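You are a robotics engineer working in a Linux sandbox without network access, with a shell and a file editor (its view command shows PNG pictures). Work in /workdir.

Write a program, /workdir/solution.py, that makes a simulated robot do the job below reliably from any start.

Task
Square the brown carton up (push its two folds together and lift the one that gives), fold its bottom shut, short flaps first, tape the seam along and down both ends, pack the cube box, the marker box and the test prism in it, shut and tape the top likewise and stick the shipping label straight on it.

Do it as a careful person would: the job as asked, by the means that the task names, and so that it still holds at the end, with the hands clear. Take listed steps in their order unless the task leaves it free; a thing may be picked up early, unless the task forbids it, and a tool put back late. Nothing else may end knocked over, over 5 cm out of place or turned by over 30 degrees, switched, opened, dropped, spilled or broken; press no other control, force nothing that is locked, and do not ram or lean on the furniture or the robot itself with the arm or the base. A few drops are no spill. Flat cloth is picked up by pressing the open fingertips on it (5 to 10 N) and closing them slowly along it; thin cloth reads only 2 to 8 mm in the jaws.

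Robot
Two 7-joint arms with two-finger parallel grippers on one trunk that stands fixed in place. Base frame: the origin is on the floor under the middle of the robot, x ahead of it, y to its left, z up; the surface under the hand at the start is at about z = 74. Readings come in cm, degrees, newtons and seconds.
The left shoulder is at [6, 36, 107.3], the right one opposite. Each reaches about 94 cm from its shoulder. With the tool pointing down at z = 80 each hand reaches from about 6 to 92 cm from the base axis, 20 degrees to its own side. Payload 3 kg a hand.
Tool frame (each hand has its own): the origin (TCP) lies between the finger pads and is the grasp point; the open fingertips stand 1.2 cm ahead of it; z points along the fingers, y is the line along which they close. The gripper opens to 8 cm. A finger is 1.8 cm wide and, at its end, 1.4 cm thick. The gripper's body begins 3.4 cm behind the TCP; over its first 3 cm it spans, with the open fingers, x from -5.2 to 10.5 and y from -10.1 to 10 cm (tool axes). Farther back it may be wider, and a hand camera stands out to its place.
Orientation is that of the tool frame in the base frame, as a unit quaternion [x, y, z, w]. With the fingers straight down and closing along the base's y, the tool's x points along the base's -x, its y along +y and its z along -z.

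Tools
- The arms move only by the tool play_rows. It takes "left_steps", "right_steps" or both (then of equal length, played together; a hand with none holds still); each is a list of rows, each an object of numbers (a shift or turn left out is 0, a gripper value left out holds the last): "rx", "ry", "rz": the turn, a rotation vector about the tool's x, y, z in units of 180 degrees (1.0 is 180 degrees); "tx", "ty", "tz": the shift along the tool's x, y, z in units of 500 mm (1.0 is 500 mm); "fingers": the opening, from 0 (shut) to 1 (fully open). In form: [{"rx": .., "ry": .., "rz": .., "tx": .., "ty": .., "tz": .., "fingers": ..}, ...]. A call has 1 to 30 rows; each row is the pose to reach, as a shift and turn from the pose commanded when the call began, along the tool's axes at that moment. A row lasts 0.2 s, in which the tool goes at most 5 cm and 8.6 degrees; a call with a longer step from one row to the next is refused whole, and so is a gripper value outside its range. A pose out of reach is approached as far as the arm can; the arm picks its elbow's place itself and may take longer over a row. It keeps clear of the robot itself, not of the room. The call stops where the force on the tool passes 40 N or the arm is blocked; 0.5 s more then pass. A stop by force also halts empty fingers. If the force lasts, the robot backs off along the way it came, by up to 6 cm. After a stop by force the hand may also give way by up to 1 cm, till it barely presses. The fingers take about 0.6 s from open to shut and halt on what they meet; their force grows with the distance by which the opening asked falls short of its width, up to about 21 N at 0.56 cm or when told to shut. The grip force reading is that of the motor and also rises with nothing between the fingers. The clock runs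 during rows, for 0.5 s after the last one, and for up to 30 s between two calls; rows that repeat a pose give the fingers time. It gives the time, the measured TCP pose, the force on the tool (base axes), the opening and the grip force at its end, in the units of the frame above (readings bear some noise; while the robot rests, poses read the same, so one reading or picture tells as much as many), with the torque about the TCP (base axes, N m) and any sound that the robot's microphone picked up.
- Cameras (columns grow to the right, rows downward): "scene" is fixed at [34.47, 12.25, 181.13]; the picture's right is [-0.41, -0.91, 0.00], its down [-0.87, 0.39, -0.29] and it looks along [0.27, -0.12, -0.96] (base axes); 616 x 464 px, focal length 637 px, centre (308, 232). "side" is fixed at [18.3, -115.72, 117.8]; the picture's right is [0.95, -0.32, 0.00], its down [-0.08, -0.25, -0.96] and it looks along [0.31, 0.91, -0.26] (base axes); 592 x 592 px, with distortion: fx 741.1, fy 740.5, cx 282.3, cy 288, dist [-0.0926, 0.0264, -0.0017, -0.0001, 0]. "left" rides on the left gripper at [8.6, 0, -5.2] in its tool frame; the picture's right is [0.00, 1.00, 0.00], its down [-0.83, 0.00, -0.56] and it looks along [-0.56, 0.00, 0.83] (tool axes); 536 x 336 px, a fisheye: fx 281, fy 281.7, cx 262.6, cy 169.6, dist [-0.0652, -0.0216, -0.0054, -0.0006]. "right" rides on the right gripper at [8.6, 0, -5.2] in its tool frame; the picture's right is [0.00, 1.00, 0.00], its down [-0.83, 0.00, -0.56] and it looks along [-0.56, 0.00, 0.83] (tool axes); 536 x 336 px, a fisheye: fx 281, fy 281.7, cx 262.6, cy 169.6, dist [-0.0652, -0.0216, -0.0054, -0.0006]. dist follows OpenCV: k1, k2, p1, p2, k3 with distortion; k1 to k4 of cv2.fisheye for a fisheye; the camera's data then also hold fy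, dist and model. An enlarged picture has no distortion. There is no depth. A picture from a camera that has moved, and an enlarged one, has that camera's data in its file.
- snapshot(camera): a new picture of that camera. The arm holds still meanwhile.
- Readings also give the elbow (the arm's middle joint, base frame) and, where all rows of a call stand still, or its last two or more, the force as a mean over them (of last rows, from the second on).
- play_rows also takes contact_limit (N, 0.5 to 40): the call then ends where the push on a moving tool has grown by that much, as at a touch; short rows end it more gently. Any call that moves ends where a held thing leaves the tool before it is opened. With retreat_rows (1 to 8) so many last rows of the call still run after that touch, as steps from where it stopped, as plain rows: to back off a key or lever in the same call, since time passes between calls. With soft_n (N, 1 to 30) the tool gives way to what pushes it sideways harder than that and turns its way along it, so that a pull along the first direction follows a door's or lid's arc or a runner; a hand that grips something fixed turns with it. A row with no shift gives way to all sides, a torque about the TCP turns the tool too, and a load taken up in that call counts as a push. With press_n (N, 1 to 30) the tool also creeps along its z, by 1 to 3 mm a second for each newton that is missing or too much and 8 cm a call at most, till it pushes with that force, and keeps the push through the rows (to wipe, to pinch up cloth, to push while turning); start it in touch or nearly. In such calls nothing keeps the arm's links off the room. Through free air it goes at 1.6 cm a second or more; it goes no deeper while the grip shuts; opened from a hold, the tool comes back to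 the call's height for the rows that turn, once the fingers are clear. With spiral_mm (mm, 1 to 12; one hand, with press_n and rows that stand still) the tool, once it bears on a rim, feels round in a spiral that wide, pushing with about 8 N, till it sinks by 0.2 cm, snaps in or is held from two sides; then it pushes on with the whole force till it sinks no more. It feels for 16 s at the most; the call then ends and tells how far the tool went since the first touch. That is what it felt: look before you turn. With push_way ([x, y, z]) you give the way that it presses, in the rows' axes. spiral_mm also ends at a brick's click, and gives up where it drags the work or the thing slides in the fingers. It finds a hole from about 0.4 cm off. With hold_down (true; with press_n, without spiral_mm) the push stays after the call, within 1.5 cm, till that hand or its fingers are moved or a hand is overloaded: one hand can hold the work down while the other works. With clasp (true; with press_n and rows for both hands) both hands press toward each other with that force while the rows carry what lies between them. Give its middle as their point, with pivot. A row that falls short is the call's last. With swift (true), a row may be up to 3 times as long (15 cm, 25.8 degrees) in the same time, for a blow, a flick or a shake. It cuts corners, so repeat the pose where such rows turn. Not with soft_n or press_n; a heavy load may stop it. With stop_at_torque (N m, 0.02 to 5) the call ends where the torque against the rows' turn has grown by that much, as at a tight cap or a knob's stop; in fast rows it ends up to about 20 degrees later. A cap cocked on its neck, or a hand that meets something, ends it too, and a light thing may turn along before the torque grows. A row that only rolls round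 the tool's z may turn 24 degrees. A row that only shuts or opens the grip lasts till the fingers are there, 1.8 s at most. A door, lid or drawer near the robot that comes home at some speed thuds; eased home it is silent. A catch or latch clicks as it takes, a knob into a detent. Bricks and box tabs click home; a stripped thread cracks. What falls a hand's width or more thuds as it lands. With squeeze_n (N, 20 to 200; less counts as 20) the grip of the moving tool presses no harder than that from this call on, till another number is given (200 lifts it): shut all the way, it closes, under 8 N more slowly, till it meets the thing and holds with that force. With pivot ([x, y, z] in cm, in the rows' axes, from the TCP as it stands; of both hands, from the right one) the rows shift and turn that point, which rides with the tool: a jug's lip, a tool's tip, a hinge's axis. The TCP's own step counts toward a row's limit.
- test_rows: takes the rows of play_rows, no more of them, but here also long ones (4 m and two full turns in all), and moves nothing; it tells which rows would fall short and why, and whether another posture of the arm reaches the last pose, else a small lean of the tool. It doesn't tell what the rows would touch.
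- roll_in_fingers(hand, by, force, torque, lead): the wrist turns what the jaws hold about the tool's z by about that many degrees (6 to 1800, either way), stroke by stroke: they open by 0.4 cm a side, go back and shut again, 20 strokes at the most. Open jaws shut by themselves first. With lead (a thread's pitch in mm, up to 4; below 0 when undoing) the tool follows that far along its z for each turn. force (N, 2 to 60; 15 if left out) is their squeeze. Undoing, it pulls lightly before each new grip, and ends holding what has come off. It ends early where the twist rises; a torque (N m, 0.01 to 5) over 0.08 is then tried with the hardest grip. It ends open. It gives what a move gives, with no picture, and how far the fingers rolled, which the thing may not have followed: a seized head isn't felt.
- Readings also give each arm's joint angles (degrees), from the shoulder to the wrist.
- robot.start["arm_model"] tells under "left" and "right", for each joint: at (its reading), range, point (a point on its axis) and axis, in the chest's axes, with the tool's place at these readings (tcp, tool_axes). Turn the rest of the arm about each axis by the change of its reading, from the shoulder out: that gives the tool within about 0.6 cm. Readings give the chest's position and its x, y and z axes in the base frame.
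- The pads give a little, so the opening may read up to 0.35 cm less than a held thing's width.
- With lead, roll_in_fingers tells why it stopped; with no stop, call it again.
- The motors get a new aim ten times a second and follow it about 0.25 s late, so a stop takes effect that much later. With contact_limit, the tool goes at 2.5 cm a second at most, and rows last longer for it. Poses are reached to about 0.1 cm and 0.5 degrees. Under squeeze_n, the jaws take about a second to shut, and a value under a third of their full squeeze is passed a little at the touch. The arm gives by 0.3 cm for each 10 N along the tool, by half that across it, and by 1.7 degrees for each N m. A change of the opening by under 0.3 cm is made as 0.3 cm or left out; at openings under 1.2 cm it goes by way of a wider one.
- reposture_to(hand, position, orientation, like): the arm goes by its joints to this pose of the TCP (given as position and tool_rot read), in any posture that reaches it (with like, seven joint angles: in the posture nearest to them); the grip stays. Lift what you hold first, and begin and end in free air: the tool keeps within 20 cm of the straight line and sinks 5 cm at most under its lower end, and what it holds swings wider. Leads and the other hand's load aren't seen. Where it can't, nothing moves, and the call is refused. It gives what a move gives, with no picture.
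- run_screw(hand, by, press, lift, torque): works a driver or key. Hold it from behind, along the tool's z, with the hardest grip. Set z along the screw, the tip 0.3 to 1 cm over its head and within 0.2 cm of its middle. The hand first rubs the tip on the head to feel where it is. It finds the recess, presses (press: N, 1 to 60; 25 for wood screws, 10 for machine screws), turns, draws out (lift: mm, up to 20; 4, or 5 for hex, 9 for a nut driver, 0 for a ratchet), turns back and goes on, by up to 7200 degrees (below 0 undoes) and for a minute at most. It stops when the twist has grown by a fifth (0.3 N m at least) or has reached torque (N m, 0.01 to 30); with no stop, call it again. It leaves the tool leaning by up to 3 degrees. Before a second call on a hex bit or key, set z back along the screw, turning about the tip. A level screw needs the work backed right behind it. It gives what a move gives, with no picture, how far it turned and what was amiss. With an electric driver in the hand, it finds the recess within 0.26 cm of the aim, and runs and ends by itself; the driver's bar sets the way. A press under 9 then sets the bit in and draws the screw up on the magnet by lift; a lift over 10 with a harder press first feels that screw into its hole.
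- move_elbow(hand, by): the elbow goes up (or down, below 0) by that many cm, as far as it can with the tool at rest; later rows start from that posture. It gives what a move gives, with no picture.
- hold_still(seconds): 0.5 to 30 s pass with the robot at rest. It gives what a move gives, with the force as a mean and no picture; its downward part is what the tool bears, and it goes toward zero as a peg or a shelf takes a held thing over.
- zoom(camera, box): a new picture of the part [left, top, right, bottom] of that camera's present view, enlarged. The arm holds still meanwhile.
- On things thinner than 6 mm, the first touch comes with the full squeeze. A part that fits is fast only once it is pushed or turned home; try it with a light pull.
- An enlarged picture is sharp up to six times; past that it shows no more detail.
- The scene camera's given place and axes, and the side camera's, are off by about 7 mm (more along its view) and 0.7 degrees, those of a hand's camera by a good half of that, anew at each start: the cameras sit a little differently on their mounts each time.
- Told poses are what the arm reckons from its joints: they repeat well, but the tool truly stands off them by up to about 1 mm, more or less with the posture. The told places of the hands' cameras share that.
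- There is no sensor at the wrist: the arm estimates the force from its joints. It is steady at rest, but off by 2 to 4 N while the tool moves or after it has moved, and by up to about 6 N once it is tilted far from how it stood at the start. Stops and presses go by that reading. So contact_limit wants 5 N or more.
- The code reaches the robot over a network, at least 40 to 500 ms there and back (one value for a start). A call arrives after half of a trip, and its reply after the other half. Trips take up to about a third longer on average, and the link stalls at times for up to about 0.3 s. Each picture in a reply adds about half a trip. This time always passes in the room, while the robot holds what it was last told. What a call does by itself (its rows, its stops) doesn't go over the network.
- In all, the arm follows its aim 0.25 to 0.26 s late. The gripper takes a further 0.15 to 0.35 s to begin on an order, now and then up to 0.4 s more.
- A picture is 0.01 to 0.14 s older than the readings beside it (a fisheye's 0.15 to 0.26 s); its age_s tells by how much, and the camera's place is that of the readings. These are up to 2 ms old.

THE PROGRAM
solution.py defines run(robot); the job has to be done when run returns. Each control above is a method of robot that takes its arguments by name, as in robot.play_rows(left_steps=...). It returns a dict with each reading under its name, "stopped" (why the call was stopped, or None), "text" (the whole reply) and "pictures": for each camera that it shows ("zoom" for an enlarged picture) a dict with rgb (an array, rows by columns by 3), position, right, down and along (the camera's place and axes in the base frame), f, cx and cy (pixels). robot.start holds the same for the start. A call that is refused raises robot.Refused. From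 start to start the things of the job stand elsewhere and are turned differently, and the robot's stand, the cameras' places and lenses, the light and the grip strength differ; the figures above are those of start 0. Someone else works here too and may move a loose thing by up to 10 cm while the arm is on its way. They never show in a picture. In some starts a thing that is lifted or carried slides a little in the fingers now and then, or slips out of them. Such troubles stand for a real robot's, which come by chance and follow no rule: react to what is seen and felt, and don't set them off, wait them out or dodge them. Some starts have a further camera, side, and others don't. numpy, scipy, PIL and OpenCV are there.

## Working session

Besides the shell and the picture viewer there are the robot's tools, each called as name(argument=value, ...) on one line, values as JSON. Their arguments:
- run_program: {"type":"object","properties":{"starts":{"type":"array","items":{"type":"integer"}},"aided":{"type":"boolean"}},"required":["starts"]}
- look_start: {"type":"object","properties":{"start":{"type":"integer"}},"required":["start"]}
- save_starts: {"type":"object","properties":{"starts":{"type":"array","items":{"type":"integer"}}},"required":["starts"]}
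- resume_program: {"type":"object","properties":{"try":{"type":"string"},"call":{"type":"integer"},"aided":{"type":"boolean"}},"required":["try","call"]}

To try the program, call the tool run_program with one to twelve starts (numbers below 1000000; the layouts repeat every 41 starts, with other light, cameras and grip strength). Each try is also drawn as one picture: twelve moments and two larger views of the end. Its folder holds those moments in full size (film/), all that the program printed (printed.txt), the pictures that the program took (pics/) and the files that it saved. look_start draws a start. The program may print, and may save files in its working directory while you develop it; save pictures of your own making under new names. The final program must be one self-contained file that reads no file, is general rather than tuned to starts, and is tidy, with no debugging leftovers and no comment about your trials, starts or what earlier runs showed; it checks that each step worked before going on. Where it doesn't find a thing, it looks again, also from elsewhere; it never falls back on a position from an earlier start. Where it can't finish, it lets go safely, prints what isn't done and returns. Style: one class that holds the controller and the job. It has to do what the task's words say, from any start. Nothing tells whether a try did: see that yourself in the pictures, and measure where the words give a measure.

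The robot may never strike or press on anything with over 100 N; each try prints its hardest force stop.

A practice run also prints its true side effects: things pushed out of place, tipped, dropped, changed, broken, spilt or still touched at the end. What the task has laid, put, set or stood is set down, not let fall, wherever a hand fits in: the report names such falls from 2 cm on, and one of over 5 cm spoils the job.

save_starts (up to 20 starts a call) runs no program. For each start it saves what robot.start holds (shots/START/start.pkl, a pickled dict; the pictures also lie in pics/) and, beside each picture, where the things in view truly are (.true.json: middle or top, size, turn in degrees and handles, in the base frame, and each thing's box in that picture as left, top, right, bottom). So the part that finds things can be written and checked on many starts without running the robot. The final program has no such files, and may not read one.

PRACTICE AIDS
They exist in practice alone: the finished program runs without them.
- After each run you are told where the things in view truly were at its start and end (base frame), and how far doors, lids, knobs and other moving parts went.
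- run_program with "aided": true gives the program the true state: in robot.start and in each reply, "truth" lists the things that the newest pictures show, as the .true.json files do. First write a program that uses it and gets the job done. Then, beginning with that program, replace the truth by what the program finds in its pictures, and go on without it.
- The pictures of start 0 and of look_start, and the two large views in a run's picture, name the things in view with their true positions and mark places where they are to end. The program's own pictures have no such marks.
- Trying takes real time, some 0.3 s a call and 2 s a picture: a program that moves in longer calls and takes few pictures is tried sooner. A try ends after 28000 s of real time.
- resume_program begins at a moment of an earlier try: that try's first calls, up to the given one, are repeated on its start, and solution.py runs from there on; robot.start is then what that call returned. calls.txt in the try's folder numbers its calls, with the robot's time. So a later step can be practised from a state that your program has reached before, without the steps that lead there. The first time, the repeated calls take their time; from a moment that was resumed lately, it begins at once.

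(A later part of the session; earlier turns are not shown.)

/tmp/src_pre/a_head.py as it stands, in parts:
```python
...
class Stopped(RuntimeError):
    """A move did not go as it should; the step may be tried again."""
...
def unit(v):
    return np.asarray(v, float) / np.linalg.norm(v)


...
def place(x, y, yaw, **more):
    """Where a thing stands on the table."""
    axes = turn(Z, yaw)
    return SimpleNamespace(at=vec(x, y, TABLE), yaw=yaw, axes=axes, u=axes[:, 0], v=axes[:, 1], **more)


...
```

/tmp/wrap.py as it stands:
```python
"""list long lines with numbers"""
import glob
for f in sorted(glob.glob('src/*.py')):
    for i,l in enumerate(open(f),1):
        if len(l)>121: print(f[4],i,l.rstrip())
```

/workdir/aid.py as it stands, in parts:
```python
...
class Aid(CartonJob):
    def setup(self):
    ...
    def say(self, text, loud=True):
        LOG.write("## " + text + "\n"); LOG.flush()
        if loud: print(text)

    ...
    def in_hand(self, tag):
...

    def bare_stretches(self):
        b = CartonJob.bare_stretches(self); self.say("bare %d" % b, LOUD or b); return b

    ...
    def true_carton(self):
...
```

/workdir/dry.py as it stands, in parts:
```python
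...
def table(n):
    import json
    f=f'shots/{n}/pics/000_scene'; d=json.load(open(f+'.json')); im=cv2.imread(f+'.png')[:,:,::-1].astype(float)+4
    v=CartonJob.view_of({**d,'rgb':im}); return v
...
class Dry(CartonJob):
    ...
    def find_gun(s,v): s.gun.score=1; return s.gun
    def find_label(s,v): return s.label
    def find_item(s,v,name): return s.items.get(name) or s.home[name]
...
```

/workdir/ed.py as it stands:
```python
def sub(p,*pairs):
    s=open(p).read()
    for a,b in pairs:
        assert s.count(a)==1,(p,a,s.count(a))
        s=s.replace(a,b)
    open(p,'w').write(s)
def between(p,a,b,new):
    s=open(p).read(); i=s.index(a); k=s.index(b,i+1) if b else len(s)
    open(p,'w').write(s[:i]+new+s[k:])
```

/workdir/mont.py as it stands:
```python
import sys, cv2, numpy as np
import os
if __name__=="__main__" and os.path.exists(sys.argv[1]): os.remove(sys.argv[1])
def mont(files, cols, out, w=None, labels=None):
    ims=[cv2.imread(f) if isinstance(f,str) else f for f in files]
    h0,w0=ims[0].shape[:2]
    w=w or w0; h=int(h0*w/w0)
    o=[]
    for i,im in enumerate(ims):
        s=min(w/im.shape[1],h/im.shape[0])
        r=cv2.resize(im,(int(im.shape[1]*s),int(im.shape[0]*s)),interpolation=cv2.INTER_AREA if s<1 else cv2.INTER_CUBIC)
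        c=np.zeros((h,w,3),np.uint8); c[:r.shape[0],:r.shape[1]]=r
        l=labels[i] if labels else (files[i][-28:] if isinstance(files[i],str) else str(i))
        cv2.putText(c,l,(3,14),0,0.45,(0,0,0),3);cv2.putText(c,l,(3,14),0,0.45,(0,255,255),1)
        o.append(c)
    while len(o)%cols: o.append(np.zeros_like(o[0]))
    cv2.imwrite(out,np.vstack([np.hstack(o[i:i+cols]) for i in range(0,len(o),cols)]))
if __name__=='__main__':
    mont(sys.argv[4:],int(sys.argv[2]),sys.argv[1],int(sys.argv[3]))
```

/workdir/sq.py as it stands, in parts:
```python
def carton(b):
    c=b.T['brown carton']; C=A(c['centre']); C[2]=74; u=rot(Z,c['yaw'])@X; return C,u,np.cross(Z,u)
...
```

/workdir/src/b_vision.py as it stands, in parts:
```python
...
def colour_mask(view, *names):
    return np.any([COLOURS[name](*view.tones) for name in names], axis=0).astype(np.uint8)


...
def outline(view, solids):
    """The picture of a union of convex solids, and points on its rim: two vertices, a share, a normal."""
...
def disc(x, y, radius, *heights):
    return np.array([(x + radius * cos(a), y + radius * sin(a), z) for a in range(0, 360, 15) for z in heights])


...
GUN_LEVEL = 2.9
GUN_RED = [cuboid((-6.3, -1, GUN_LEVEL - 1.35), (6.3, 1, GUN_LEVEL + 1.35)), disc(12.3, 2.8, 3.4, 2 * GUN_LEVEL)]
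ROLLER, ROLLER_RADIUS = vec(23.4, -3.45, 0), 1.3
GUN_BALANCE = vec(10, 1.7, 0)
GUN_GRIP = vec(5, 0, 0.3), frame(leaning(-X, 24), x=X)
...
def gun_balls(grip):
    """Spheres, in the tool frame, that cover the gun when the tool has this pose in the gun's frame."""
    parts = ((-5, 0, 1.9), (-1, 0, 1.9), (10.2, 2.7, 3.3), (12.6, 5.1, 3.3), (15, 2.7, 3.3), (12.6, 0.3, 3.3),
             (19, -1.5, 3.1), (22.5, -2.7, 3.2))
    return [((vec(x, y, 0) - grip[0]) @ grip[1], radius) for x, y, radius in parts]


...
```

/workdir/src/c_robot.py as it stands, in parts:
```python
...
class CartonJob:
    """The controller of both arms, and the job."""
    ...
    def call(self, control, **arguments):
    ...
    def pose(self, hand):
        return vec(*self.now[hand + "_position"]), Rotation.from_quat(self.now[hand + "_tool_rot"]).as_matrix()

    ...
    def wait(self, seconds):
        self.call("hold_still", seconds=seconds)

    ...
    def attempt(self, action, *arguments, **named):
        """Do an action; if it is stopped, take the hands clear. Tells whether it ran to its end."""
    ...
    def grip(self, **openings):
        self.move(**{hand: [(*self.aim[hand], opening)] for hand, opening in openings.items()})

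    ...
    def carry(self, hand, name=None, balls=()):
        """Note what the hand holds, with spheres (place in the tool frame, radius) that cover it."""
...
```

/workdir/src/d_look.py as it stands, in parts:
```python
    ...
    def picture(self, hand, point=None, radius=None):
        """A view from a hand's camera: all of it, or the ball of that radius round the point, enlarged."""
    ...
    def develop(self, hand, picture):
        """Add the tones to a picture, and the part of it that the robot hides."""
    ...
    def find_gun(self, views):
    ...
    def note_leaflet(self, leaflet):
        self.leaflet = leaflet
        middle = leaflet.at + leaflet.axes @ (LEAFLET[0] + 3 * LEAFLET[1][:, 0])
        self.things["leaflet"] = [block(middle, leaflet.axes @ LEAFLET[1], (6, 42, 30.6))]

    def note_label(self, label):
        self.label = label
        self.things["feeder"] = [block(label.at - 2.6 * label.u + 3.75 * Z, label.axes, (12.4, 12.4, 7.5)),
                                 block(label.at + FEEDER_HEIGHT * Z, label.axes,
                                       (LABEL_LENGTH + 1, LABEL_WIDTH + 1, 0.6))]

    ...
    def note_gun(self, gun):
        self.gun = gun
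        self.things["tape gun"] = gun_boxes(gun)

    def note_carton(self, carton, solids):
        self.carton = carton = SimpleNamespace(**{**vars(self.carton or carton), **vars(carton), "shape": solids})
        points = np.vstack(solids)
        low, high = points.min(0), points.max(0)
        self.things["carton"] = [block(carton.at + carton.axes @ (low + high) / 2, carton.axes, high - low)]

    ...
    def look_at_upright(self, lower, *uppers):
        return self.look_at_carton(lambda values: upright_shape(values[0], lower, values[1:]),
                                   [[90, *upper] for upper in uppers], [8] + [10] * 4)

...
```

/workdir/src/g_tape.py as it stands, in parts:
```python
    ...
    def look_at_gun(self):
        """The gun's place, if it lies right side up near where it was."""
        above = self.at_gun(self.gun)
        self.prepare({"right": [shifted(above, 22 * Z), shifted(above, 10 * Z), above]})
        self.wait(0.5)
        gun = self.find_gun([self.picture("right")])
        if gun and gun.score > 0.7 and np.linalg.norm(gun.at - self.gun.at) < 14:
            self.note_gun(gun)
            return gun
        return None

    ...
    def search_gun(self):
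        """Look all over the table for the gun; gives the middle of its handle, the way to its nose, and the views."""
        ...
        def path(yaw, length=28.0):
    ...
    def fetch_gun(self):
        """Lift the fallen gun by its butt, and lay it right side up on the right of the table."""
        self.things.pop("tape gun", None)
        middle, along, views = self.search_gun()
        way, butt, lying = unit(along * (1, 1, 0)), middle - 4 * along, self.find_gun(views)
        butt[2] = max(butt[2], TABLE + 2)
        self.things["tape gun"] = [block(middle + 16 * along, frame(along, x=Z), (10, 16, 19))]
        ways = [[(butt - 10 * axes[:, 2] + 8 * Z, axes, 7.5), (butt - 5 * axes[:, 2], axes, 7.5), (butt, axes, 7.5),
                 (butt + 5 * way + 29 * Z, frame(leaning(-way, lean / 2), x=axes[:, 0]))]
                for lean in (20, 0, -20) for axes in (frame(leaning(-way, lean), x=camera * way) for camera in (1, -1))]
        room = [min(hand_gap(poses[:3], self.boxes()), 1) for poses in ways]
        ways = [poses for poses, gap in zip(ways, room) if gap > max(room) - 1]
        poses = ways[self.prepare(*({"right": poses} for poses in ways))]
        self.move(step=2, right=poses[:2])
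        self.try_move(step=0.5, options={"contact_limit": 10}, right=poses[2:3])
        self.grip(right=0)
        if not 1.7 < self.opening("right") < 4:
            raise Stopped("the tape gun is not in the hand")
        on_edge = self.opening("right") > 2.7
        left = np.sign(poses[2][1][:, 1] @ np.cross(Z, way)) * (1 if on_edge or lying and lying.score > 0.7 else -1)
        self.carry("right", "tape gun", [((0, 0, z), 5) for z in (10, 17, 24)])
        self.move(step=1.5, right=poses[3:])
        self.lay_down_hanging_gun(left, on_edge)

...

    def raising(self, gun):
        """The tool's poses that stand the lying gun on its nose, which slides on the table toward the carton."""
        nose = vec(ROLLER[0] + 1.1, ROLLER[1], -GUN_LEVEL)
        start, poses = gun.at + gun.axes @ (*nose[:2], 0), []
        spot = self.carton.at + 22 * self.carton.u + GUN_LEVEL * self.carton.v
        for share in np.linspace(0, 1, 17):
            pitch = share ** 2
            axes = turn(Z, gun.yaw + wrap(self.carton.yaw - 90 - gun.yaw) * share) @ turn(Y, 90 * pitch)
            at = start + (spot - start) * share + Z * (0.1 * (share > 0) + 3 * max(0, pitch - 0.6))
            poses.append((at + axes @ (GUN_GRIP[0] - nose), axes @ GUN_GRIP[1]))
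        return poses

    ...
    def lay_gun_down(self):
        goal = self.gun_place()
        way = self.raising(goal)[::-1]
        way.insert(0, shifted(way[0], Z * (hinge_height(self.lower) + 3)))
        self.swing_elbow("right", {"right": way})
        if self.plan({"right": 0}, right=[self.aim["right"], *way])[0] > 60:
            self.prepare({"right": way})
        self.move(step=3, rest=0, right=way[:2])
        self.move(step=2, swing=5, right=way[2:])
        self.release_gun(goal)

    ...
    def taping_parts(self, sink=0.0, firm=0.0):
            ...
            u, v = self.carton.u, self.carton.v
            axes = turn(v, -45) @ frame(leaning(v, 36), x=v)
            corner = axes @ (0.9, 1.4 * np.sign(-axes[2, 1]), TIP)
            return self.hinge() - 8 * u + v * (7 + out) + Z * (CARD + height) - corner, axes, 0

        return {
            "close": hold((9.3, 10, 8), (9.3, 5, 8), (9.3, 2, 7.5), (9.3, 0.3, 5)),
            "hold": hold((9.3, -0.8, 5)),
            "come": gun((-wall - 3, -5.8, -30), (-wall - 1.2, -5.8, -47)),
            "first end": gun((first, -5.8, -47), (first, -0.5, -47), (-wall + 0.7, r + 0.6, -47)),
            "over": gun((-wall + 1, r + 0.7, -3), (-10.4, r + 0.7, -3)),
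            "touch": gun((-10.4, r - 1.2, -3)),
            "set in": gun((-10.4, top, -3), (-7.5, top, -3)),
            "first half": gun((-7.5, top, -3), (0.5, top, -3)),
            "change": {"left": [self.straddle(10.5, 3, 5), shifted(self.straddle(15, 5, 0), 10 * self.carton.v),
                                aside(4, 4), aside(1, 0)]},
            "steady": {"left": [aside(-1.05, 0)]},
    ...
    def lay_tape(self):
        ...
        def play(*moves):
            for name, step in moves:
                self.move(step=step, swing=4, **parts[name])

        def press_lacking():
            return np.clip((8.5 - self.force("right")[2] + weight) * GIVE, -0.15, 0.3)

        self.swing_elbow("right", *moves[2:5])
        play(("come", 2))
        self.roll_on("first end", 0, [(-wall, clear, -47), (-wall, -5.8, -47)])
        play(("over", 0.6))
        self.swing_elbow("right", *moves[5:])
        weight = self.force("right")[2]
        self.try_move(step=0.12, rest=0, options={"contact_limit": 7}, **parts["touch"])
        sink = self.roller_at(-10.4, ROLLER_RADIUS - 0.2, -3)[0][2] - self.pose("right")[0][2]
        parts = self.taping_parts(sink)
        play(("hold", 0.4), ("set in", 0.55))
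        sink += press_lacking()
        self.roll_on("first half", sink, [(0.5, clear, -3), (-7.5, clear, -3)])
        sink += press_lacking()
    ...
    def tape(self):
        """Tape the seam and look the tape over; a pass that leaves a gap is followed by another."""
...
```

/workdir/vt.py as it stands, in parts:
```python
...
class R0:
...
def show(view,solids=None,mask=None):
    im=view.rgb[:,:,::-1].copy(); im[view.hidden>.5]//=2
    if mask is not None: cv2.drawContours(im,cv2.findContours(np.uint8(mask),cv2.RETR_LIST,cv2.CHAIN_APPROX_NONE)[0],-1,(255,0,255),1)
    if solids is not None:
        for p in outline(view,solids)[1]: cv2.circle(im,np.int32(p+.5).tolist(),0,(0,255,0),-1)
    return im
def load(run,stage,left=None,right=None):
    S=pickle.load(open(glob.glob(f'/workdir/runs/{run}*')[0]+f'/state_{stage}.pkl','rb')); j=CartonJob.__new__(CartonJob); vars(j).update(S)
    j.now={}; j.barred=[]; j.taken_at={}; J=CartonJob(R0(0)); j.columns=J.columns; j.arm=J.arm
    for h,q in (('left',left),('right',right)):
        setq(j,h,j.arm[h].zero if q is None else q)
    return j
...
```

```bash
cd /workdir; cat src/e_square.py
```

```text
    # ------------------------------------------------------------ making room

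    def footprint_gap(self, spot, low, high, boxes):
        """Least gap between a rectangle about a place on the table and the boxes."""
        grid = np.stack(np.meshgrid(np.linspace(low[0], high[0], 14), np.linspace(low[1], high[1], 10), [1.0]), -1)
        points = spot.at + grid.reshape(-1, 3) @ spot.axes.T
        return min(distance_to(points, box).min() for box in boxes)

    def choose_station(self):
        """Where the carton is folded, taped and packed: in easy reach, clear of all else."""
        boxes = self.boxes("carton")

        def cost(spot):
            x, y, _ = spot.at
            crowd = 16.5 - min(distance_to(spot.at + Z, box) for box in boxes)
            home = 16 - min(distance_to(spot.at + Z, box) for box in gun_boxes(self.gun_home))
            behind = 23 - (self.leaflet.at - spot.at) @ self.leaflet.u if self.leaflet else 0
            edge = self.near_edge + 14 - x
            reach = (x - 54) ** 2 / 60 + ((x - 54) / 7) ** 4 + (y + 13 - 0.75 * max(x - 54, 0)) ** 2 / 30
            return sum(max(lack, 0) ** 2 for lack in (crowd, home, behind / 2, edge / 2)) + reach

        rows = self.near_edge + np.arange(10.5, 32, 1.5)
        self.station = min((place(x, y, STATION_YAW) for x in rows for y in range(-19, -4, 2)), key=cost)

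    def squaring_cost(self, flat, boxes):
        """How much the things about it are in the way of squaring the carton up at that place."""
        hands = [self.backstop(flat, 3), shifted(self.backstop(flat, 25), -1.5 * flat.u),
                 shifted(self.cradle(flat, 2), 2.7 * flat.u), self.cradle(flat, 25)]
        wall = flat.at + np.array([(-11.5 - h, v, h) for h in (3, 7.5) for v in np.linspace(-13, 13, 9)]) @ flat.axes.T
        gaps = (hand_gap(hands, boxes) - 1.2, self.footprint_gap(flat, (-11, -13.2), (27, 13.2), boxes) - 0.5,
                min(distance_to(wall, box).min() for box in boxes) - 1)
        overhang = self.near_edge - 3 - min((flat.at + flat.axes @ (u, -13, 0))[0] for u in (-11, 27))
        return sum(min(gap, 0) ** 2 for gap in gaps) + max(overhang, 0) ** 2 / 10 + max(abs(flat.yaw + 82) - 24, 0) / 5

    def best_flat_place(self, boxes):
        """The place for the flat carton that costs least, with the way to it, and that cost."""
        now = self.carton
        middle = now.at + 8 * now.u

        def between(goal, share):
            yaw = now.yaw + (goal.yaw - now.yaw) * share
            return place(*(middle + (goal.at + 8 * goal.u - middle) * share - 8 * turn(Z, yaw)[:, 0])[:2], yaw)

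        def cost(goal):
            return (self.squaring_cost(goal, boxes) + 0.15 + np.linalg.norm(goal.at + 8 * goal.u - middle) / 60
                    + abs(goal.yaw - now.yaw) / 200)

        goals = [place(x, y, yaw) for x in self.near_edge + np.arange(12, 32, 3) for y in range(-22, 1, 3)
                 for yaw in range(-100, -55, 10)]
        ranked = sorted(((cost(goal), i) for i, goal in enumerate(goals)))[:25]
        options = [(self.squaring_cost(now, boxes), [])]
        for value, i in ranked:
            way = [between(goals[i], share) for share in np.linspace(0, 1, 7)[1:]]
            swept = min(self.footprint_gap(spot, (-11, -13.2), (27, 13.2), boxes) for spot in way)
            options.append((value + max(-swept, 0) ** 2, way))
        return min(options, key=lambda option: option[0])

    def make_room(self):
        """Slide the tape gun aside, and the flat carton to a free place if the work needs that."""
        self.bring_gun_to(self.gun_place())
        self.choose_station()
        self.look_at_lying(2)
        for _ in range(3):
            way = self.best_flat_place(self.boxes("carton"))[1]
            if not way:
                return
            self.attempt(self.drag_flat, way)
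            self.look_at_lying(2)
            if self.squaring_cost(self.carton, self.boxes("carton")) < 0.8:
                return

    def drag_flat(self, way):
        """Press both hands on the flat carton and take it along the way."""
        def path(along, across, camera):
            steps = [(self.carton, 12), (self.carton, 2), *((flat, 0.3) for flat in [self.carton, *way])]
            return [(flat.at + flat.axes @ (along, across, height + TIP), frame(-Z, x=flat.axes @ camera), 4)
                    for flat, height in steps]

        choices = [{"left": path(along, across, left), "right": path(21, across, right)}
                   for along, across in ((-5, 0), (-5, -9), (-5, 9))
                   for left, right in ((-Y, -Y), (-X, -Y), (-Y, X), (-X, X))]
        choices.sort(key=lambda paths: -min(1.0, hand_gap(sum(paths.values(), []), self.boxes("carton"))))
        paths = self.first_in_reach(choices)
        self.prepare(paths)
        self.move(**stretch(paths, 1, 2))
        self.move(step=0.5, **stretch(paths, 2, 3))
        self.move(step=1.2, swing=4, **stretch(paths, 3, None))
        self.withdraw(left=10 * Z, right=10 * Z)
        self.note_carton(way[-1], lying_shape(2))

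    # ------------------------------------------------------------ squaring up

    @staticmethod
    def backstop(flat, lean):
        """The left fingertips on the table against the fold that stays down."""
        axes = frame(leaning(-flat.u, lean), x=-flat.u)
        return flat.at - flat.u * LENGTH / 2 + Z * (0.25 + 1.8 * sin(lean)) + axes @ (0.9, 0, -TIP), axes, 5

    @staticmethod
    def cradle(flat, opening):
        """The outer right finger at the fold that lifts; from half way up, the inner one bears on the top wall."""
        axes = frame(leaning(flat.u, np.interp(opening, (45, 75), (22, 6.2))), y=-flat.u)
        push = np.interp(opening, (14, 45, 80, 95), (1.5, 0.15, 0.15, 0))
        press = np.interp(opening, (62, 78, 86, 105), (0, 0.6, 0.6, 0.15))
        tip = flat.at + flat.u * (LENGTH / 2 + WIDTH * cos(opening) - push) + Z * (0.1 + WIDTH * sin(opening) - press)
        return tip + axes @ (0, 2, -TIP), axes, 4

    def square_up(self):
        """Open the carton, and take it past square for long enough that it stays square."""
        for _ in range(5):
            if self.carton.opening > 84:
                return
            self.attempt(self.open_walls)
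            self.note_carton(self.carton, lying_shape(90) + lying_shape(60))
            self.look_at_lying(88, 55, 20)
        if self.carton.opening < 78:
            raise RuntimeError("the carton does not stay square")

    def open_walls(self):
        flat = self.carton
        start = 2 if flat.opening < 5 else flat.opening
        first = np.linspace(start, 88, 28)
        beside = shifted(self.cradle(flat, start),
                         flat.u * np.interp(start, (14, 45), (2.7, 1.4)) + Z * 0.6 * (start > 62))
        right = [shifted(beside, 12 * Z), shifted(beside, 2 * Z), beside,
                 *(self.cradle(flat, a) for a in (start, *first))]
        past = [self.cradle(flat, a) for a in np.linspace(88, 133, 16)]
        stop = [shifted(self.backstop(flat, np.interp(a, (14, 50), (3, 25))),
                        -flat.u * np.interp(a, (78, 88), (0, 0.5)))
                for a in (start, *first)]
        outside = shifted(stop[0], -0.6 * flat.u)
        left = [shifted(outside, 12 * Z - 3 * flat.u), shifted(outside, 2 * Z - 0.5 * flat.u), outside] + stop
        away = [shifted(stop[-1], Z - flat.u), shifted(stop[-1], 5 * Z - 3 * flat.u),
                (stop[-1][0] + 22 * Z - 13 * flat.u, self.backstop(flat, 10)[1])]
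        self.prepare({"left": left + away, "right": right + right[-1:] * 3 + past})
        self.move(left=left[:2], right=right[:2])
        self.move(step=0.6, left=left[2:3], right=right[2:3])
        self.move(step=0.4, left=left[3:4], right=right[3:4])
        self.move(step=1, left=left[4:], right=right[4:])
        self.move(step=2, left=away)
        self.move(step=1, right=past)
        self.wait(30)
        self.move(step=1, right=[shifted(self.cradle(flat, a), Z * np.interp(a, (92, 110), (0.55, 0)))
                                 for a in np.linspace(133, 88, 14)])
        self.withdraw(right=7 * Z + flat.u)

    # ------------------------------------------------------------ moving the carton between both hands

    @staticmethod
    def clasp_paths(start, goal, roll, tilts):
        """Both hands' poses to take the carton to the goal between the pads of their outer fingers.

        They press the end walls under the upper edge; to roll the carton toward its y, at the corner toward its -y.
        """
        middle = np.vstack(start.shape[::3]).mean(0)
        hull = np.vstack(start.shape) - middle
        top = np.vstack(start.shape[::3])[:, 2].max() - middle[2]
        lean, spot = (24, vec(0, 1.4 - WIDTH / 2, top - 1.5)) if roll else (17, vec(0, 0, top - 1.6))
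        paths, up = {}, 1 if roll else 0
        for hand, out, tilt, camera in zip(HANDS, (-X, X), tilts, (1, -1)):
            tool = turn(X, tilt) @ frame(leaning(out, lean), x=camera * Y)
            pad = tool @ (0, 4 * np.sign(tool[:, 1] @ out), TIP)

            def pose(share, lift, off):
                axes = turn(Z, start.yaw + wrap(goal.yaw - start.yaw) * share) @ turn(X, -roll * share)
                at = (start.at + start.axes @ middle) * (1 - share) ** 2 + goal.at * share * (2 - share)
                at[2] = TABLE - (hull @ axes.T)[:, 2].min() + lift
                return at + axes @ (spot + out * (LENGTH / 2 + CARD + off) - pad), axes @ tool, 8

            paths[hand] = [shifted(pose(0, 0, 2), 7 * Z), pose(0, 0, 1.5), pose(0, 0, 0.7), pose(0, 0, -SQUEEZE),
                           *(pose(share, up, -SQUEEZE) for share in np.linspace(0, 1, 13)),
                           pose(1, 0, -SQUEEZE), pose(1, 0, 1.2), shifted(pose(1, 0, 2), 7 * Z)]
        return paths

    def clasp(self, goals, shape_then, roll, tilts):
        """Take the carton to whichever of the goals suits the arms best."""
        start = self.carton
        choices = [(goal, self.clasp_paths(start, goal, roll, pair)) for goal in goals for pair in tilts]
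        goal, paths = choices[self.prepare(*(paths for _, paths in choices))]
        self.move(step=2, **stretch(paths, 0, 3))
        before = self.force("left") - self.force("right")
        self.move(step=0.3, rest=3, **stretch(paths, 3, 4))
        if (self.force("left") - self.force("right") - before) @ start.u > -6:
            raise Stopped("the hands did not meet the carton")
        self.move(step=1.2, swing=4, **stretch(paths, 4, -3))
        self.move(step=0.3, **stretch(paths, -3, -2))
        self.move(step=0.6, rest=0, **stretch(paths, -2, -1))
        self.note_carton(place(*goal.at[:2], goal.yaw), shape_then)
        self.move(step=2.5, rest=0, **stretch(paths, -1, None))

    def standing_paths(self, lying, far):
        """Ways for a hand that pinches the upper flap at the end toward -y to stand the carton on its other end."""
        goal, half = self.station, WIDTH / 2 * sin(lying.opening) + CARD
        middle = lying.at + Z * half + lying.u * WIDTH / 2 * cos(lying.opening)
        pinch = vec(WIDTH / 2 * cos(lying.opening), -11.3, half - CARD / 2)
        hull = cuboid((-11.4, -WALL / 2 - FLAP, -half), (11.4, hinge_height(far) - WALL / 2, half))

        def path(dip, camera):
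            def pose(share, lift):
                axes = turn(Z, lying.yaw + wrap(goal.yaw - lying.yaw) * share ** 2) @ turn(X, -90 * min(1, share * 1.2))
                at = middle + (goal.at - middle) * share ** 2
                at[2] = TABLE - (hull @ axes.T)[:, 2].min() + lift
                return at + axes @ pinch, axes @ turn(X, -dip * max(0, 1 - share * 3)) @ frame(Y, x=camera)

            grasp = pose(0, 0)
            before = shifted(grasp, -5 * grasp[1][:, 2])
            return [shifted(before, 4 * Z), before, grasp,
                    *(pose(share, 1.5 * min(1, share * 4)) for share in np.linspace(0, 1, 13)[1:]), pose(1, 0)]

        return [{"right": path(dip, camera)} for dip in (10, 22) for camera in (-X, X)]

    def pinch_and_stand(self, far):
        choices = self.standing_paths(self.carton, far)
        poses = choices[self.prepare(*choices)]["right"]
        self.move(step=2, right=[(*pose, 4.5) for pose in poses[:3]])
        self.grip(right=0)
        if self.opening("right") > 0.05:
            self.move(step=1.5, swing=4, right=poses[3:-1])
            self.move(step=0.4, right=poses[-1:])
            self.note_carton(self.station, upright_shape(90, far, OPEN))
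        self.grip(right=3)
        self.withdraw(right=-7 * self.aim["right"][1][:, 2])

    def place_to_stand_up(self, far):
        """The lying carton, turned on the spot just so far that the right hand gets at its end with ease.

        It isn't shifted, as that would fold it up again.
        """
        carton = self.carton
        spots = [place(*carton.at[:2], yaw, opening=carton.opening)
                 for yaw in (carton.yaw, -55, -40, -25, -10) if yaw == carton.yaw or yaw > carton.yaw + 8]
        return next((spot for spot in spots
                     if min(self.plan(**paths)[0] for paths in self.standing_paths(spot, far)) < 6.5),
                    spots[-1])

    def turn_lying(self, yaw):
        self.attempt(self.clasp, [place(*self.carton.at[:2], yaw)], self.carton.shape, 0, ((0, 0), (0, 25), (-20, 25)))

    def stand_up(self, far):
        """Stand the lying carton at the station, on its end toward +y, whose flaps are as given."""
        for _ in range(7):
            sagged = self.carton.opening < 70
            yaw = min(self.carton.yaw, -60) if sagged else self.place_to_stand_up(far).yaw
            if abs(yaw - self.carton.yaw) > 8:
                self.turn_lying(yaw)
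            elif sagged:
                self.square_up()
            else:
                self.attempt(self.pinch_and_stand, far)
                if self.seen(self.look_at_upright, far, OPEN):
                    self.lower = far
                    return
            self.look_at_lying(88, 60, far=far)
        raise RuntimeError("the carton could not be stood up")

    def turn_over(self):
        """Lay the carton on its side, taped end away from the right hand, and stand it on that end."""
        for _ in range(3):
            x, y, _ = self.station.at
            goals = [place(min(x, max(58, self.near_edge + 13)), min(y, -14), yaw) for yaw in (-35, -50, -68)]
            self.attempt(self.clasp, goals, lying_shape(90, SHUT), 90, ((25, 78),))
            if self.seen(self.look_at_lying, 90, far=SHUT):
                return self.stand_up(SHUT)
            self.look_at_upright(OPEN, SHUT)
        raise RuntimeError("the carton could not be turned over")
```

```bash
cd /workdir; cat > gs.py <<'EOF'
from vt import *
import os
rows=[]
for f in sorted(glob.glob('runs/*/views.pkl')):
    try: V=pickle.load(open(f,'rb'))
    except Exception as e: continue
    tab=None
    for e in V:
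        n,stage,hand,pic,now,T=e[:6]
        if hand!='right' or pic.get('model')!='fisheye': continue
        if 2<now['right_grip_width']<3.8 and now['right_gripper_force']>10:
            rows.append((f,n,stage,pic,now,T.get('red tape gun')))
print(len(rows)); 
for r in rows: print(r[0],r[1],r[2],r[4]['right_grip_width'],bool(r[5]))
pickle.dump(rows,open('v/gunrows.pkl','wb'))
EOF
OMP_NUM_THREADS=1 python gs.py | tail -60; df -h . | tail -1
```

```text
16
runs/066_start16/views.pkl 158 tape 2.18 True
runs/066_start16/views.pkl 220 tape 2.18 True
runs/066_start16/views.pkl 479 tape2 2.18 True
runs/066_start2/views.pkl 179 tape 2.18 True
runs/066_start4/views.pkl 170 tape 2.18 True
runs/066_start4/views.pkl 229 tape 2.18 True
runs/066_start4/views.pkl 287 tape 2.18 True
runs/066_start8/views.pkl 193 tape 2.18 True
runs/085_start122/views.pkl 387 tape2 2.19 True
runs/085_start122/views.pkl 391 tape2 2.32 True
runs/085_start122/views.pkl 394 tape2 2.53 True
runs/085_start122/views.pkl 397 tape2 2.3 True
runs/085_start122/views.pkl 402 tape2 2.32 True
runs/085_start122/views.pkl 405 tape2 2.58 True
runs/085_start122/views.pkl 408 tape2 3.71 True
runs/085_start122/views.pkl 412 tape2 2.21 True
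/dev/vda        252G  8.2G   73G  11% /
```

```bash
cd /workdir; cp -r src old/src_084; python - <<'EOF'
from ed import *
sub('src/g_tape.py',
('''        self.wait(0.5)
        gun = self.find_gun([self.picture("right")])
''','''        self.grip(right=8)
        gun = self.find_gun([self.picture("right")])
'''),
('''        """Lift the fallen gun by its butt, and lay it right side up on the right of the table."""
        self.things.pop("tape gun", None)
        middle, along, views = self.search_gun()
        way, butt, lying = unit(along * (1, 1, 0)), middle - 4 * along, self.find_gun(views)
''','''        """Find the fallen gun; unless it lies well, lift it by its butt and lay it right side up on the right."""
        self.things.pop("tape gun", None)
        middle, along, views = self.search_gun()
        way, butt, lying = unit(along * (1, 1, 0)), middle - 4 * along, self.find_gun(views)
        if lying and lying.score > 0.7 and 3 < np.linalg.norm(lying.at - self.gun.at) < 14:
            return self.note_gun(lying)
'''),
('''    def raising(self, gun):
        """The tool's poses that stand the lying gun on its nose, which slides on the table toward the carton."""
        nose = vec(ROLLER[0] + 1.1, ROLLER[1], -GUN_LEVEL)
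''','''    def gun_slide(self):
        """How far the held gun has slid out along its handle, by where the hand's camera sees the hub of its roll."""
        view, (position, axes) = self.picture("right"), self.pose("right")
        red = colour_mask(view, "red")

        def overlap(slide):
            hub = position + (GUN_RED[1] + (slide, 0, -GUN_LEVEL) - GUN_GRIP[0]) @ GUN_GRIP[1] @ axes.T
            drawn = outline(view, [hub])[0]
            return (drawn * red).sum() / (np.maximum(drawn, red).sum() + 1)

        slide = max(np.arange(-1, 6, 0.25), key=overlap)
        return slide if overlap(slide) > 0.05 else 0.0

    def raising(self, gun, slide=0.0):
        """The tool's poses that stand the lying gun on its nose, which slides on the table toward the carton."""
        nose = vec(ROLLER[0] + 1.1, ROLLER[1], -GUN_LEVEL)
'''),
('''(GUN_GRIP[0] - nose), axes''','''(GUN_GRIP[0] - slide * X - nose), axes'''),
)
EOF
cat > gs2.py <<'EOF'
from vt import *
rows=pickle.load(open('v/gunrows.pkl','rb')); ims=[]; labs=[]
for f,n,stage,pic,now,t in rows:
    import os
    d=os.path.dirname(f); S=pickle.load(open((glob.glob(d+'/state_*.pkl') or glob.glob('runs/081_start69/state_long2.pkl'))[0],'rb'))
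    j=CartonJob(R0(0)); j.camera=S['camera']; j.now=now
    view=j.develop('right',pic); j.picture=lambda h: view
    p,R=j.pose('right'); G=GUN_GRIP[0]+GUN_GRIP[1]@R.T@(np.ravel(t['handles'])[:3]-p)
    s=j.gun_slide(); red=colour_mask(view,'red')
    hub=p+(GUN_RED[1]+(s,0,-GUN_LEVEL)-GUN_GRIP[0])@GUN_GRIP[1]@R.T; dr=outline(view,[hub])[0]
    print(f[5:18],n,'true',G.round(1),'est',s,'iou %.2f'%((dr*red).sum()/np.maximum(dr,red).sum()))
    view.hidden=view.hidden*0; ims.append(show(view,[hub],red)); labs.append('%s %.1f'%(s,G[0]))
mont(ims,4,'v/a.png',400,labs)
EOF
OMP_NUM_THREADS=1 python gs2.py
```

```text
066_start16/v 158 true [-0.5  0.1 -0.1] est 0.0 iou 0.86
066_start16/v 220 true [-0.5 -0.  -0.1] est 0.0 iou 0.85
066_start16/v 479 true [-0.5 -0.  -0.1] est 0.0 iou 0.84
066_start2/vi 179 true [-0.3 -0.   0. ] est 0.0 iou 0.85
066_start4/vi 170 true [-0.7 -0.  -0.7] est -0.25 iou 0.84
066_start4/vi 229 true [-0.3 -0.1  0.1] est 0.0 iou 0.83
066_start4/vi 287 true [-0.1 -0.   0. ] est 0.0 iou 0.83
066_start8/vi 193 true [-0.6 -0.  -0. ] est -0.25 iou 0.85
085_start122/ 387 true [-0.7 -0.1  0.2] est -0.5 iou 0.74
085_start122/ 391 true [ 3.8 -0.1  0.3] est 3.75 iou 0.17
085_start122/ 394 true [ 3.3 -0.3  0.1] est 2.5 iou 0.27
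085_start122/ 397 true [ 3.4 -0.1  0.1] est 3.25 iou 0.30
085_start122/ 402 true [ 3.4 -0.1  0.1] est 3.0 iou 0.28
085_start122/ 405 true [ 3.6 -0.3  0.1] est 2.5 iou 0.21
085_start122/ 408 true [ 4.2 -0.6  0. ] est -1.0 iou 0.15
085_start122/ 412 true [4.7 0.  0.1] est -1.0 iou 0.07
```

View /workdir/v/a.png

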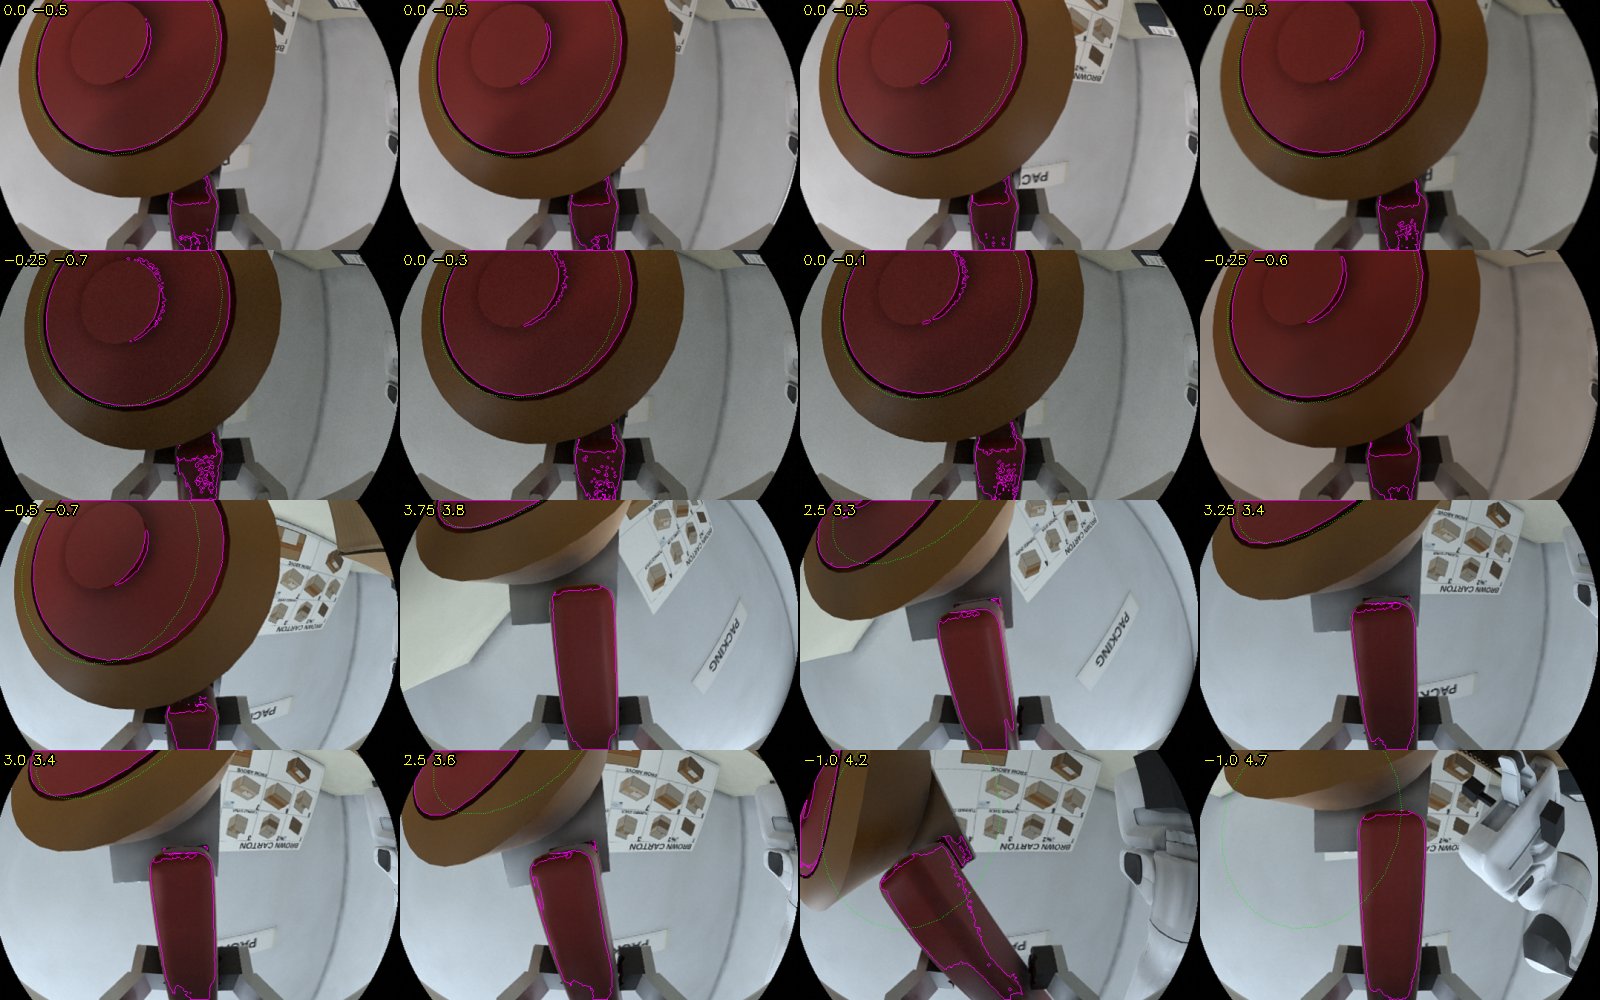

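```bash
cd /workdir; python - <<'EOF'
from ed import *
between('src/g_tape.py','    def gun_slide(self):','    def raising(','''    def gun_slide(self):
        """How far the held gun has slid out along its handle, by where the hand's camera sees its red parts."""
        view, (position, axes) = self.picture("right"), self.pose("right")
        red = colour_mask(view, "red")

        def overlap(slide):
            handle, hub, roll = (
                outline(view, [position + (part + (slide, 0, -GUN_LEVEL) - GUN_GRIP[0]) @ GUN_GRIP[1] @ axes.T])[0]
                for part in (*GUN_RED, GUN_ROLL))
            drawn = np.maximum(hub, handle * (1 - roll))
            return (drawn * red).sum() / (np.maximum(drawn, red).sum() + 1)

        slide = max(np.arange(-1, 10, 0.25), key=overlap)
        return slide if overlap(slide) > 0.1 else 0.0

''')
sub('src/b_vision.py',('''ROLLER, ROLLER_RADIUS =''','''GUN_ROLL = disc(12.3, 2.8, 4.8, 0.5, 2 * GUN_LEVEL - 0.5)
ROLLER, ROLLER_RADIUS ='''))
sub('gs2.py',('''dr=outline(view,[hub])[0]''','''tf=lambda q:p+(q+(s,0,-GUN_LEVEL)-GUN_GRIP[0])@GUN_GRIP[1]@R.T; dr=np.maximum(outline(view,[hub])[0],outline(view,[tf(GUN_RED[0])])[0]*(1-outline(view,[tf(GUN_ROLL)])[0]))'''),('show(view,[hub],red)','show(view,[tf(GUN_RED[0]),tf(GUN_ROLL)],red)'),('s=j.gun_slide();','t0=time.time(); s=j.gun_slide(); print("%.1fs"%(time.time()-t0),end=" ");'))
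EOF
OMP_NUM_THREADS=1 python gs2.py
```

```text
0.1s 066_start16/v 158 true [-0.5  0.1 -0.1] est 0.0 iou 0.87
0.1s 066_start16/v 220 true [-0.5 -0.  -0.1] est 0.0 iou 0.87
0.1s 066_start16/v 479 true [-0.5 -0.  -0.1] est 0.0 iou 0.87
0.1s 066_start2/vi 179 true [-0.3 -0.   0. ] est 0.0 iou 0.86
0.0s 066_start4/vi 170 true [-0.7 -0.  -0.7] est -0.5 iou 0.83
0.0s 066_start4/vi 229 true [-0.3 -0.1  0.1] est 0.0 iou 0.84
0.0s 066_start4/vi 287 true [-0.1 -0.   0. ] est 0.0 iou 0.85
0.0s 066_start8/vi 193 true [-0.6 -0.  -0. ] est -0.25 iou 0.87
0.0s 085_start122/ 387 true [-0.7 -0.1  0.2] est -0.75 iou 0.75
0.0s 085_start122/ 391 true [ 3.8 -0.1  0.3] est 3.75 iou 0.81
0.0s 085_start122/ 394 true [ 3.3 -0.3  0.1] est 3.0 iou 0.66
0.0s 085_start122/ 397 true [ 3.4 -0.1  0.1] est 3.25 iou 0.85
0.0s 085_start122/ 402 true [ 3.4 -0.1  0.1] est 3.25 iou 0.82
0.0s 085_start122/ 405 true [ 3.6 -0.3  0.1] est 3.25 iou 0.55
0.0s 085_start122/ 408 true [ 4.2 -0.6  0. ] est -1.0 iou 0.18
0.1s 085_start122/ 412 true [4.7 0.  0.1] est 5.0 iou 0.76
```

View /workdir/v/a.png

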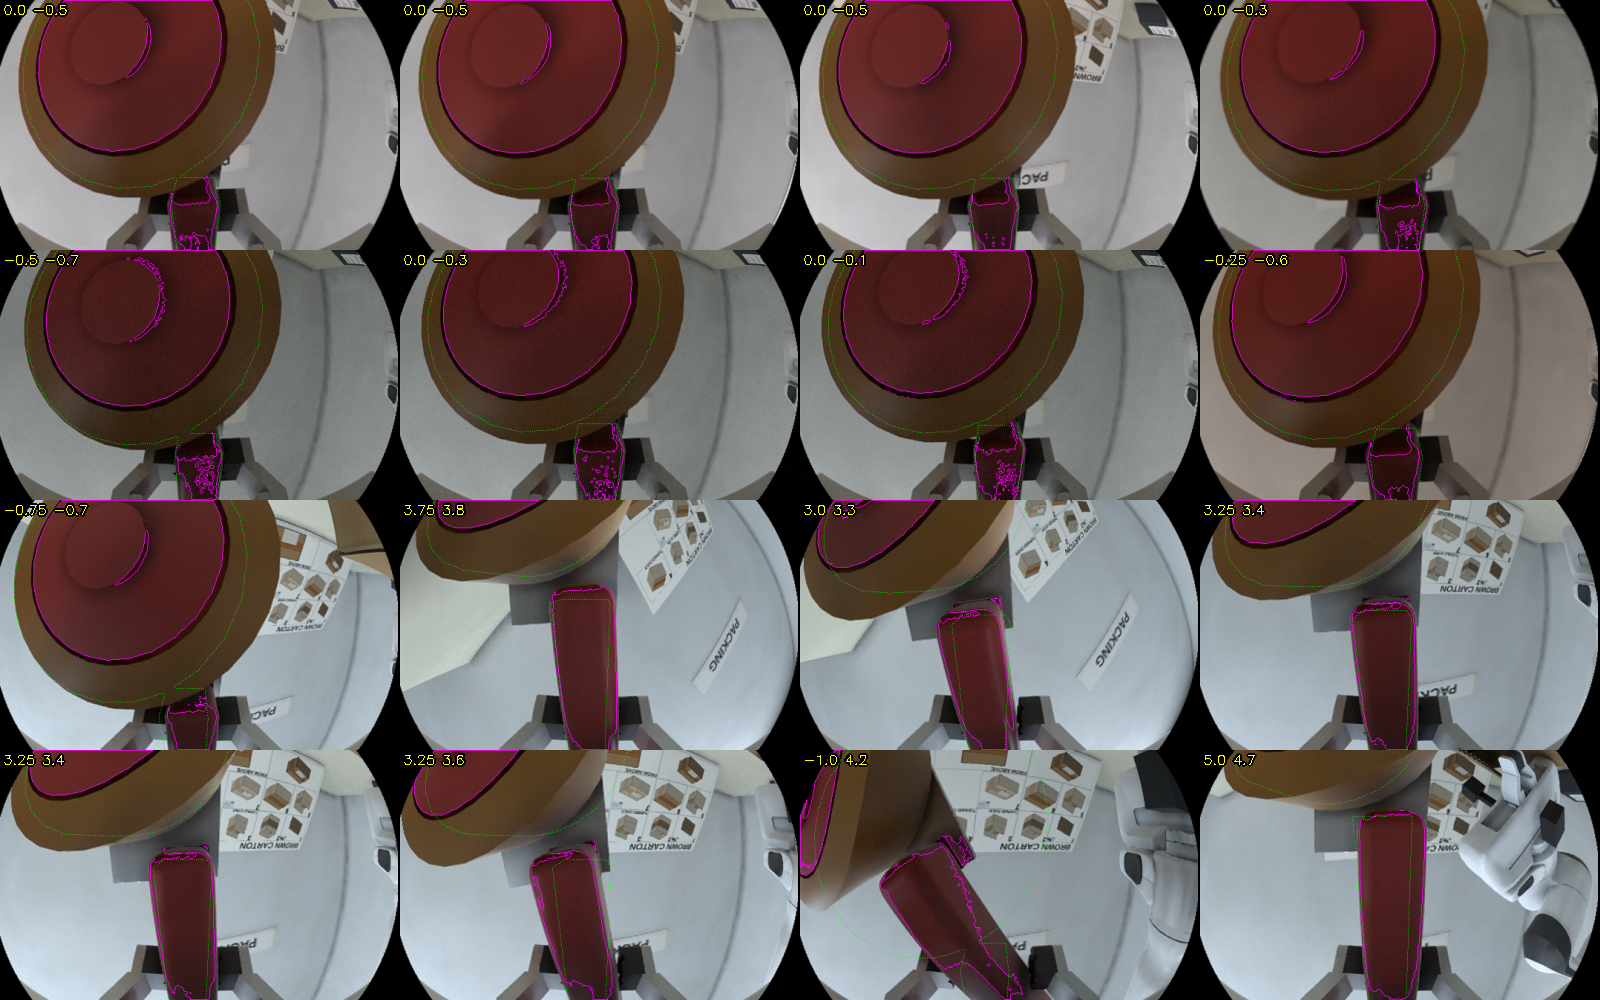

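```bash
cd /workdir; python - <<'EOF'
from ed import *
sub('src/g_tape.py',
('np.arange(-1, 10, 0.25)','np.arange(0, 10, 0.25)'),
('overlap(slide) > 0.1','overlap(slide) > 0.3'),
('way = self.raising(goal)[::-1]','way = self.raising(goal, self.gun_slide())[::-1]'),
('"come": gun((-wall - 3, -5.8, -30), (-wall - 1.2, -5.8, -47)),','"come": gun((-wall - 5.5, -5.8, -30), (-wall - 4, -5.8, -47)),'),
('''        play(("come", 2))
''','''        play(("come", 2))
        if self.gun_slide() > 1:
            raise Stopped("the tape gun has slid in the hand")
'''))
sub('dry.py',('''    def find_label(s,v)''','''    def gun_slide(s): return 0.0
    def find_label(s,v)'''))
sub('aid.py',('''    def bare_stretches(self):''','''    def gun_slide(self):
        s = CartonJob.gun_slide(self); self.say("slide %.2f" % s, LOUD or s); self.in_hand("slide"); return s

    def bare_stretches(self):'''))
EOF
python lint.py; cat wrap.py | head -20
export OMP_NUM_THREADS=1; (python dry.py $(seq 0 2 40) > v/dry_a.txt 2>&1 &) ; (python dry.py $(seq 1 2 39) > v/dry_b.txt 2>&1 &); ls v/*.txt; grep -n "" runs/084_start122/calls.txt | sed -n 478,486p | cut -c1-150
```

```text
lint done 2335 lines, longest 120
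"""break code lines over 120 columns inside brackets; the AST stays the same"""
import glob,io,tokenize,ast
files=sorted(glob.glob('src/*.py')); text=lambda:''.join(open(f).read() for f in files)
before=ast.dump(ast.parse(text())); left=set()
while True:
    src=text(); lines=src.split('\n'); stack=[]; cands={}; prev=None
    for t in tokenize.generate_tokens(io.StringIO(src).readline):
        r,c=t.start
        if stack and prev and prev.end[0]==r and len(lines[r-1])>120 and lines[r-1] not in left:
            kind={'for':0,'if':1,'else':1,'and':1.2,'or':1.1,'+':2.5,'*':3.5}.get(t.string) if lines[r-1][c-1]==' ' and prev.string!=',' else None
            if prev.string==',': kind=1.5
            ind=stack[-1]+1
            if kind is not None and c-1<=120 and ind+len(lines[r-1])-c<=120 and c-ind>8:
                cands.setdefault(r,[]).append((len(stack)*3+kind+abs(c-105)/60,c,ind))
        if t.string in '([{' and t.type==tokenize.OP: stack.append(c)
        if t.string in ')]}' and t.type==tokenize.OP: stack.pop()
        prev=t
    if not cands: break
    r=min(cands); _,c,ind=min(cands[r]); old=lines[r-1]
    # only lines that end their statement or whose brackets opened after the break close on the line
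v/d0.txt
v/d1.txt
v/d2.txt
v/d3.txt
v/fz0.txt
v/fz1.txt
478:478 1224.0 s reposture_to
479:479 1226.5 s play_rows
480:480 1228.5 s play_rows
481:481 1232.7 s play_rows
482:482 1234.5 s play_rows
483:483 1240.9 s play_rows
484:484 1242.1 s move_elbow
485:485 1245.8 s play_rows
486:486 1250.8 s play_rows
```

```bash
cd /workdir; cat > pr2.py <<'EOF'

def run(robot):
    global LOG
    LOG = open("log.txt", "w")
    job = Aid.__new__(Aid); vars(job).update(pickle.loads(__import__("zlib").decompress(base64.b64decode(STATE)))); job.robot, job.now = robot, robot.start
    job.setup(); job.stage = "tape2"; job.aim = {h: job.pose(h) for h in HANDS}
    job.call("snapshot", camera="scene"); T = job.T
    job.near_edge, job.left_end, job.right_end, lx, ly, lyaw = TABV
    job.things = {}; job.note_leaflet(place(lx, ly, lyaw)); l = T["shipping label"]; job.note_label(place(*l["centre"][:2], l["yaw"] - 90))
    job.carry("right", "tape gun", gun_balls(GUN_GRIP))
    c = place(*T["inside"]["top"][:2], T["brown carton"]["yaw"]); job.note_carton(c, job.carton.shape); job.station = place(*c.at[:2], STATION_YAW)
    job.camera["left"].error = job.camera["right"].error = np.zeros(6)
    laid = job.attempt(job.lay_tape); print("laid", laid, job.ncall)
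    print("down", job.held["right"] and job.attempt(job.lay_gun_down), job.ncall)
    job.look_at_upright(job.lower, SHUT, FOLDED); print(job.true_carton(), job.T.get("red tape gun"))
    if not laid: job.tape()
    print("end", job.ncall, job.true_carton())
    pickle.dump(job.saved, open("views.pkl", "wb"))
EOF
python - <<'EOF'
import json; print("TABV =",json.load(open('/workdir/tab.json'))['40'],file=open('/workdir/pr2.py','a'))
EOF
tail -1 pr2.py; ./mk from=081_start69:long2 pr2.py
```

```text
    pickle.dump(job.saved, open("views.pkl", "wb"))
resume 081_start69 call 386Traceback (most recent call last):
  File "<stdin>", line 1, in <module>
KeyError: '40'
```

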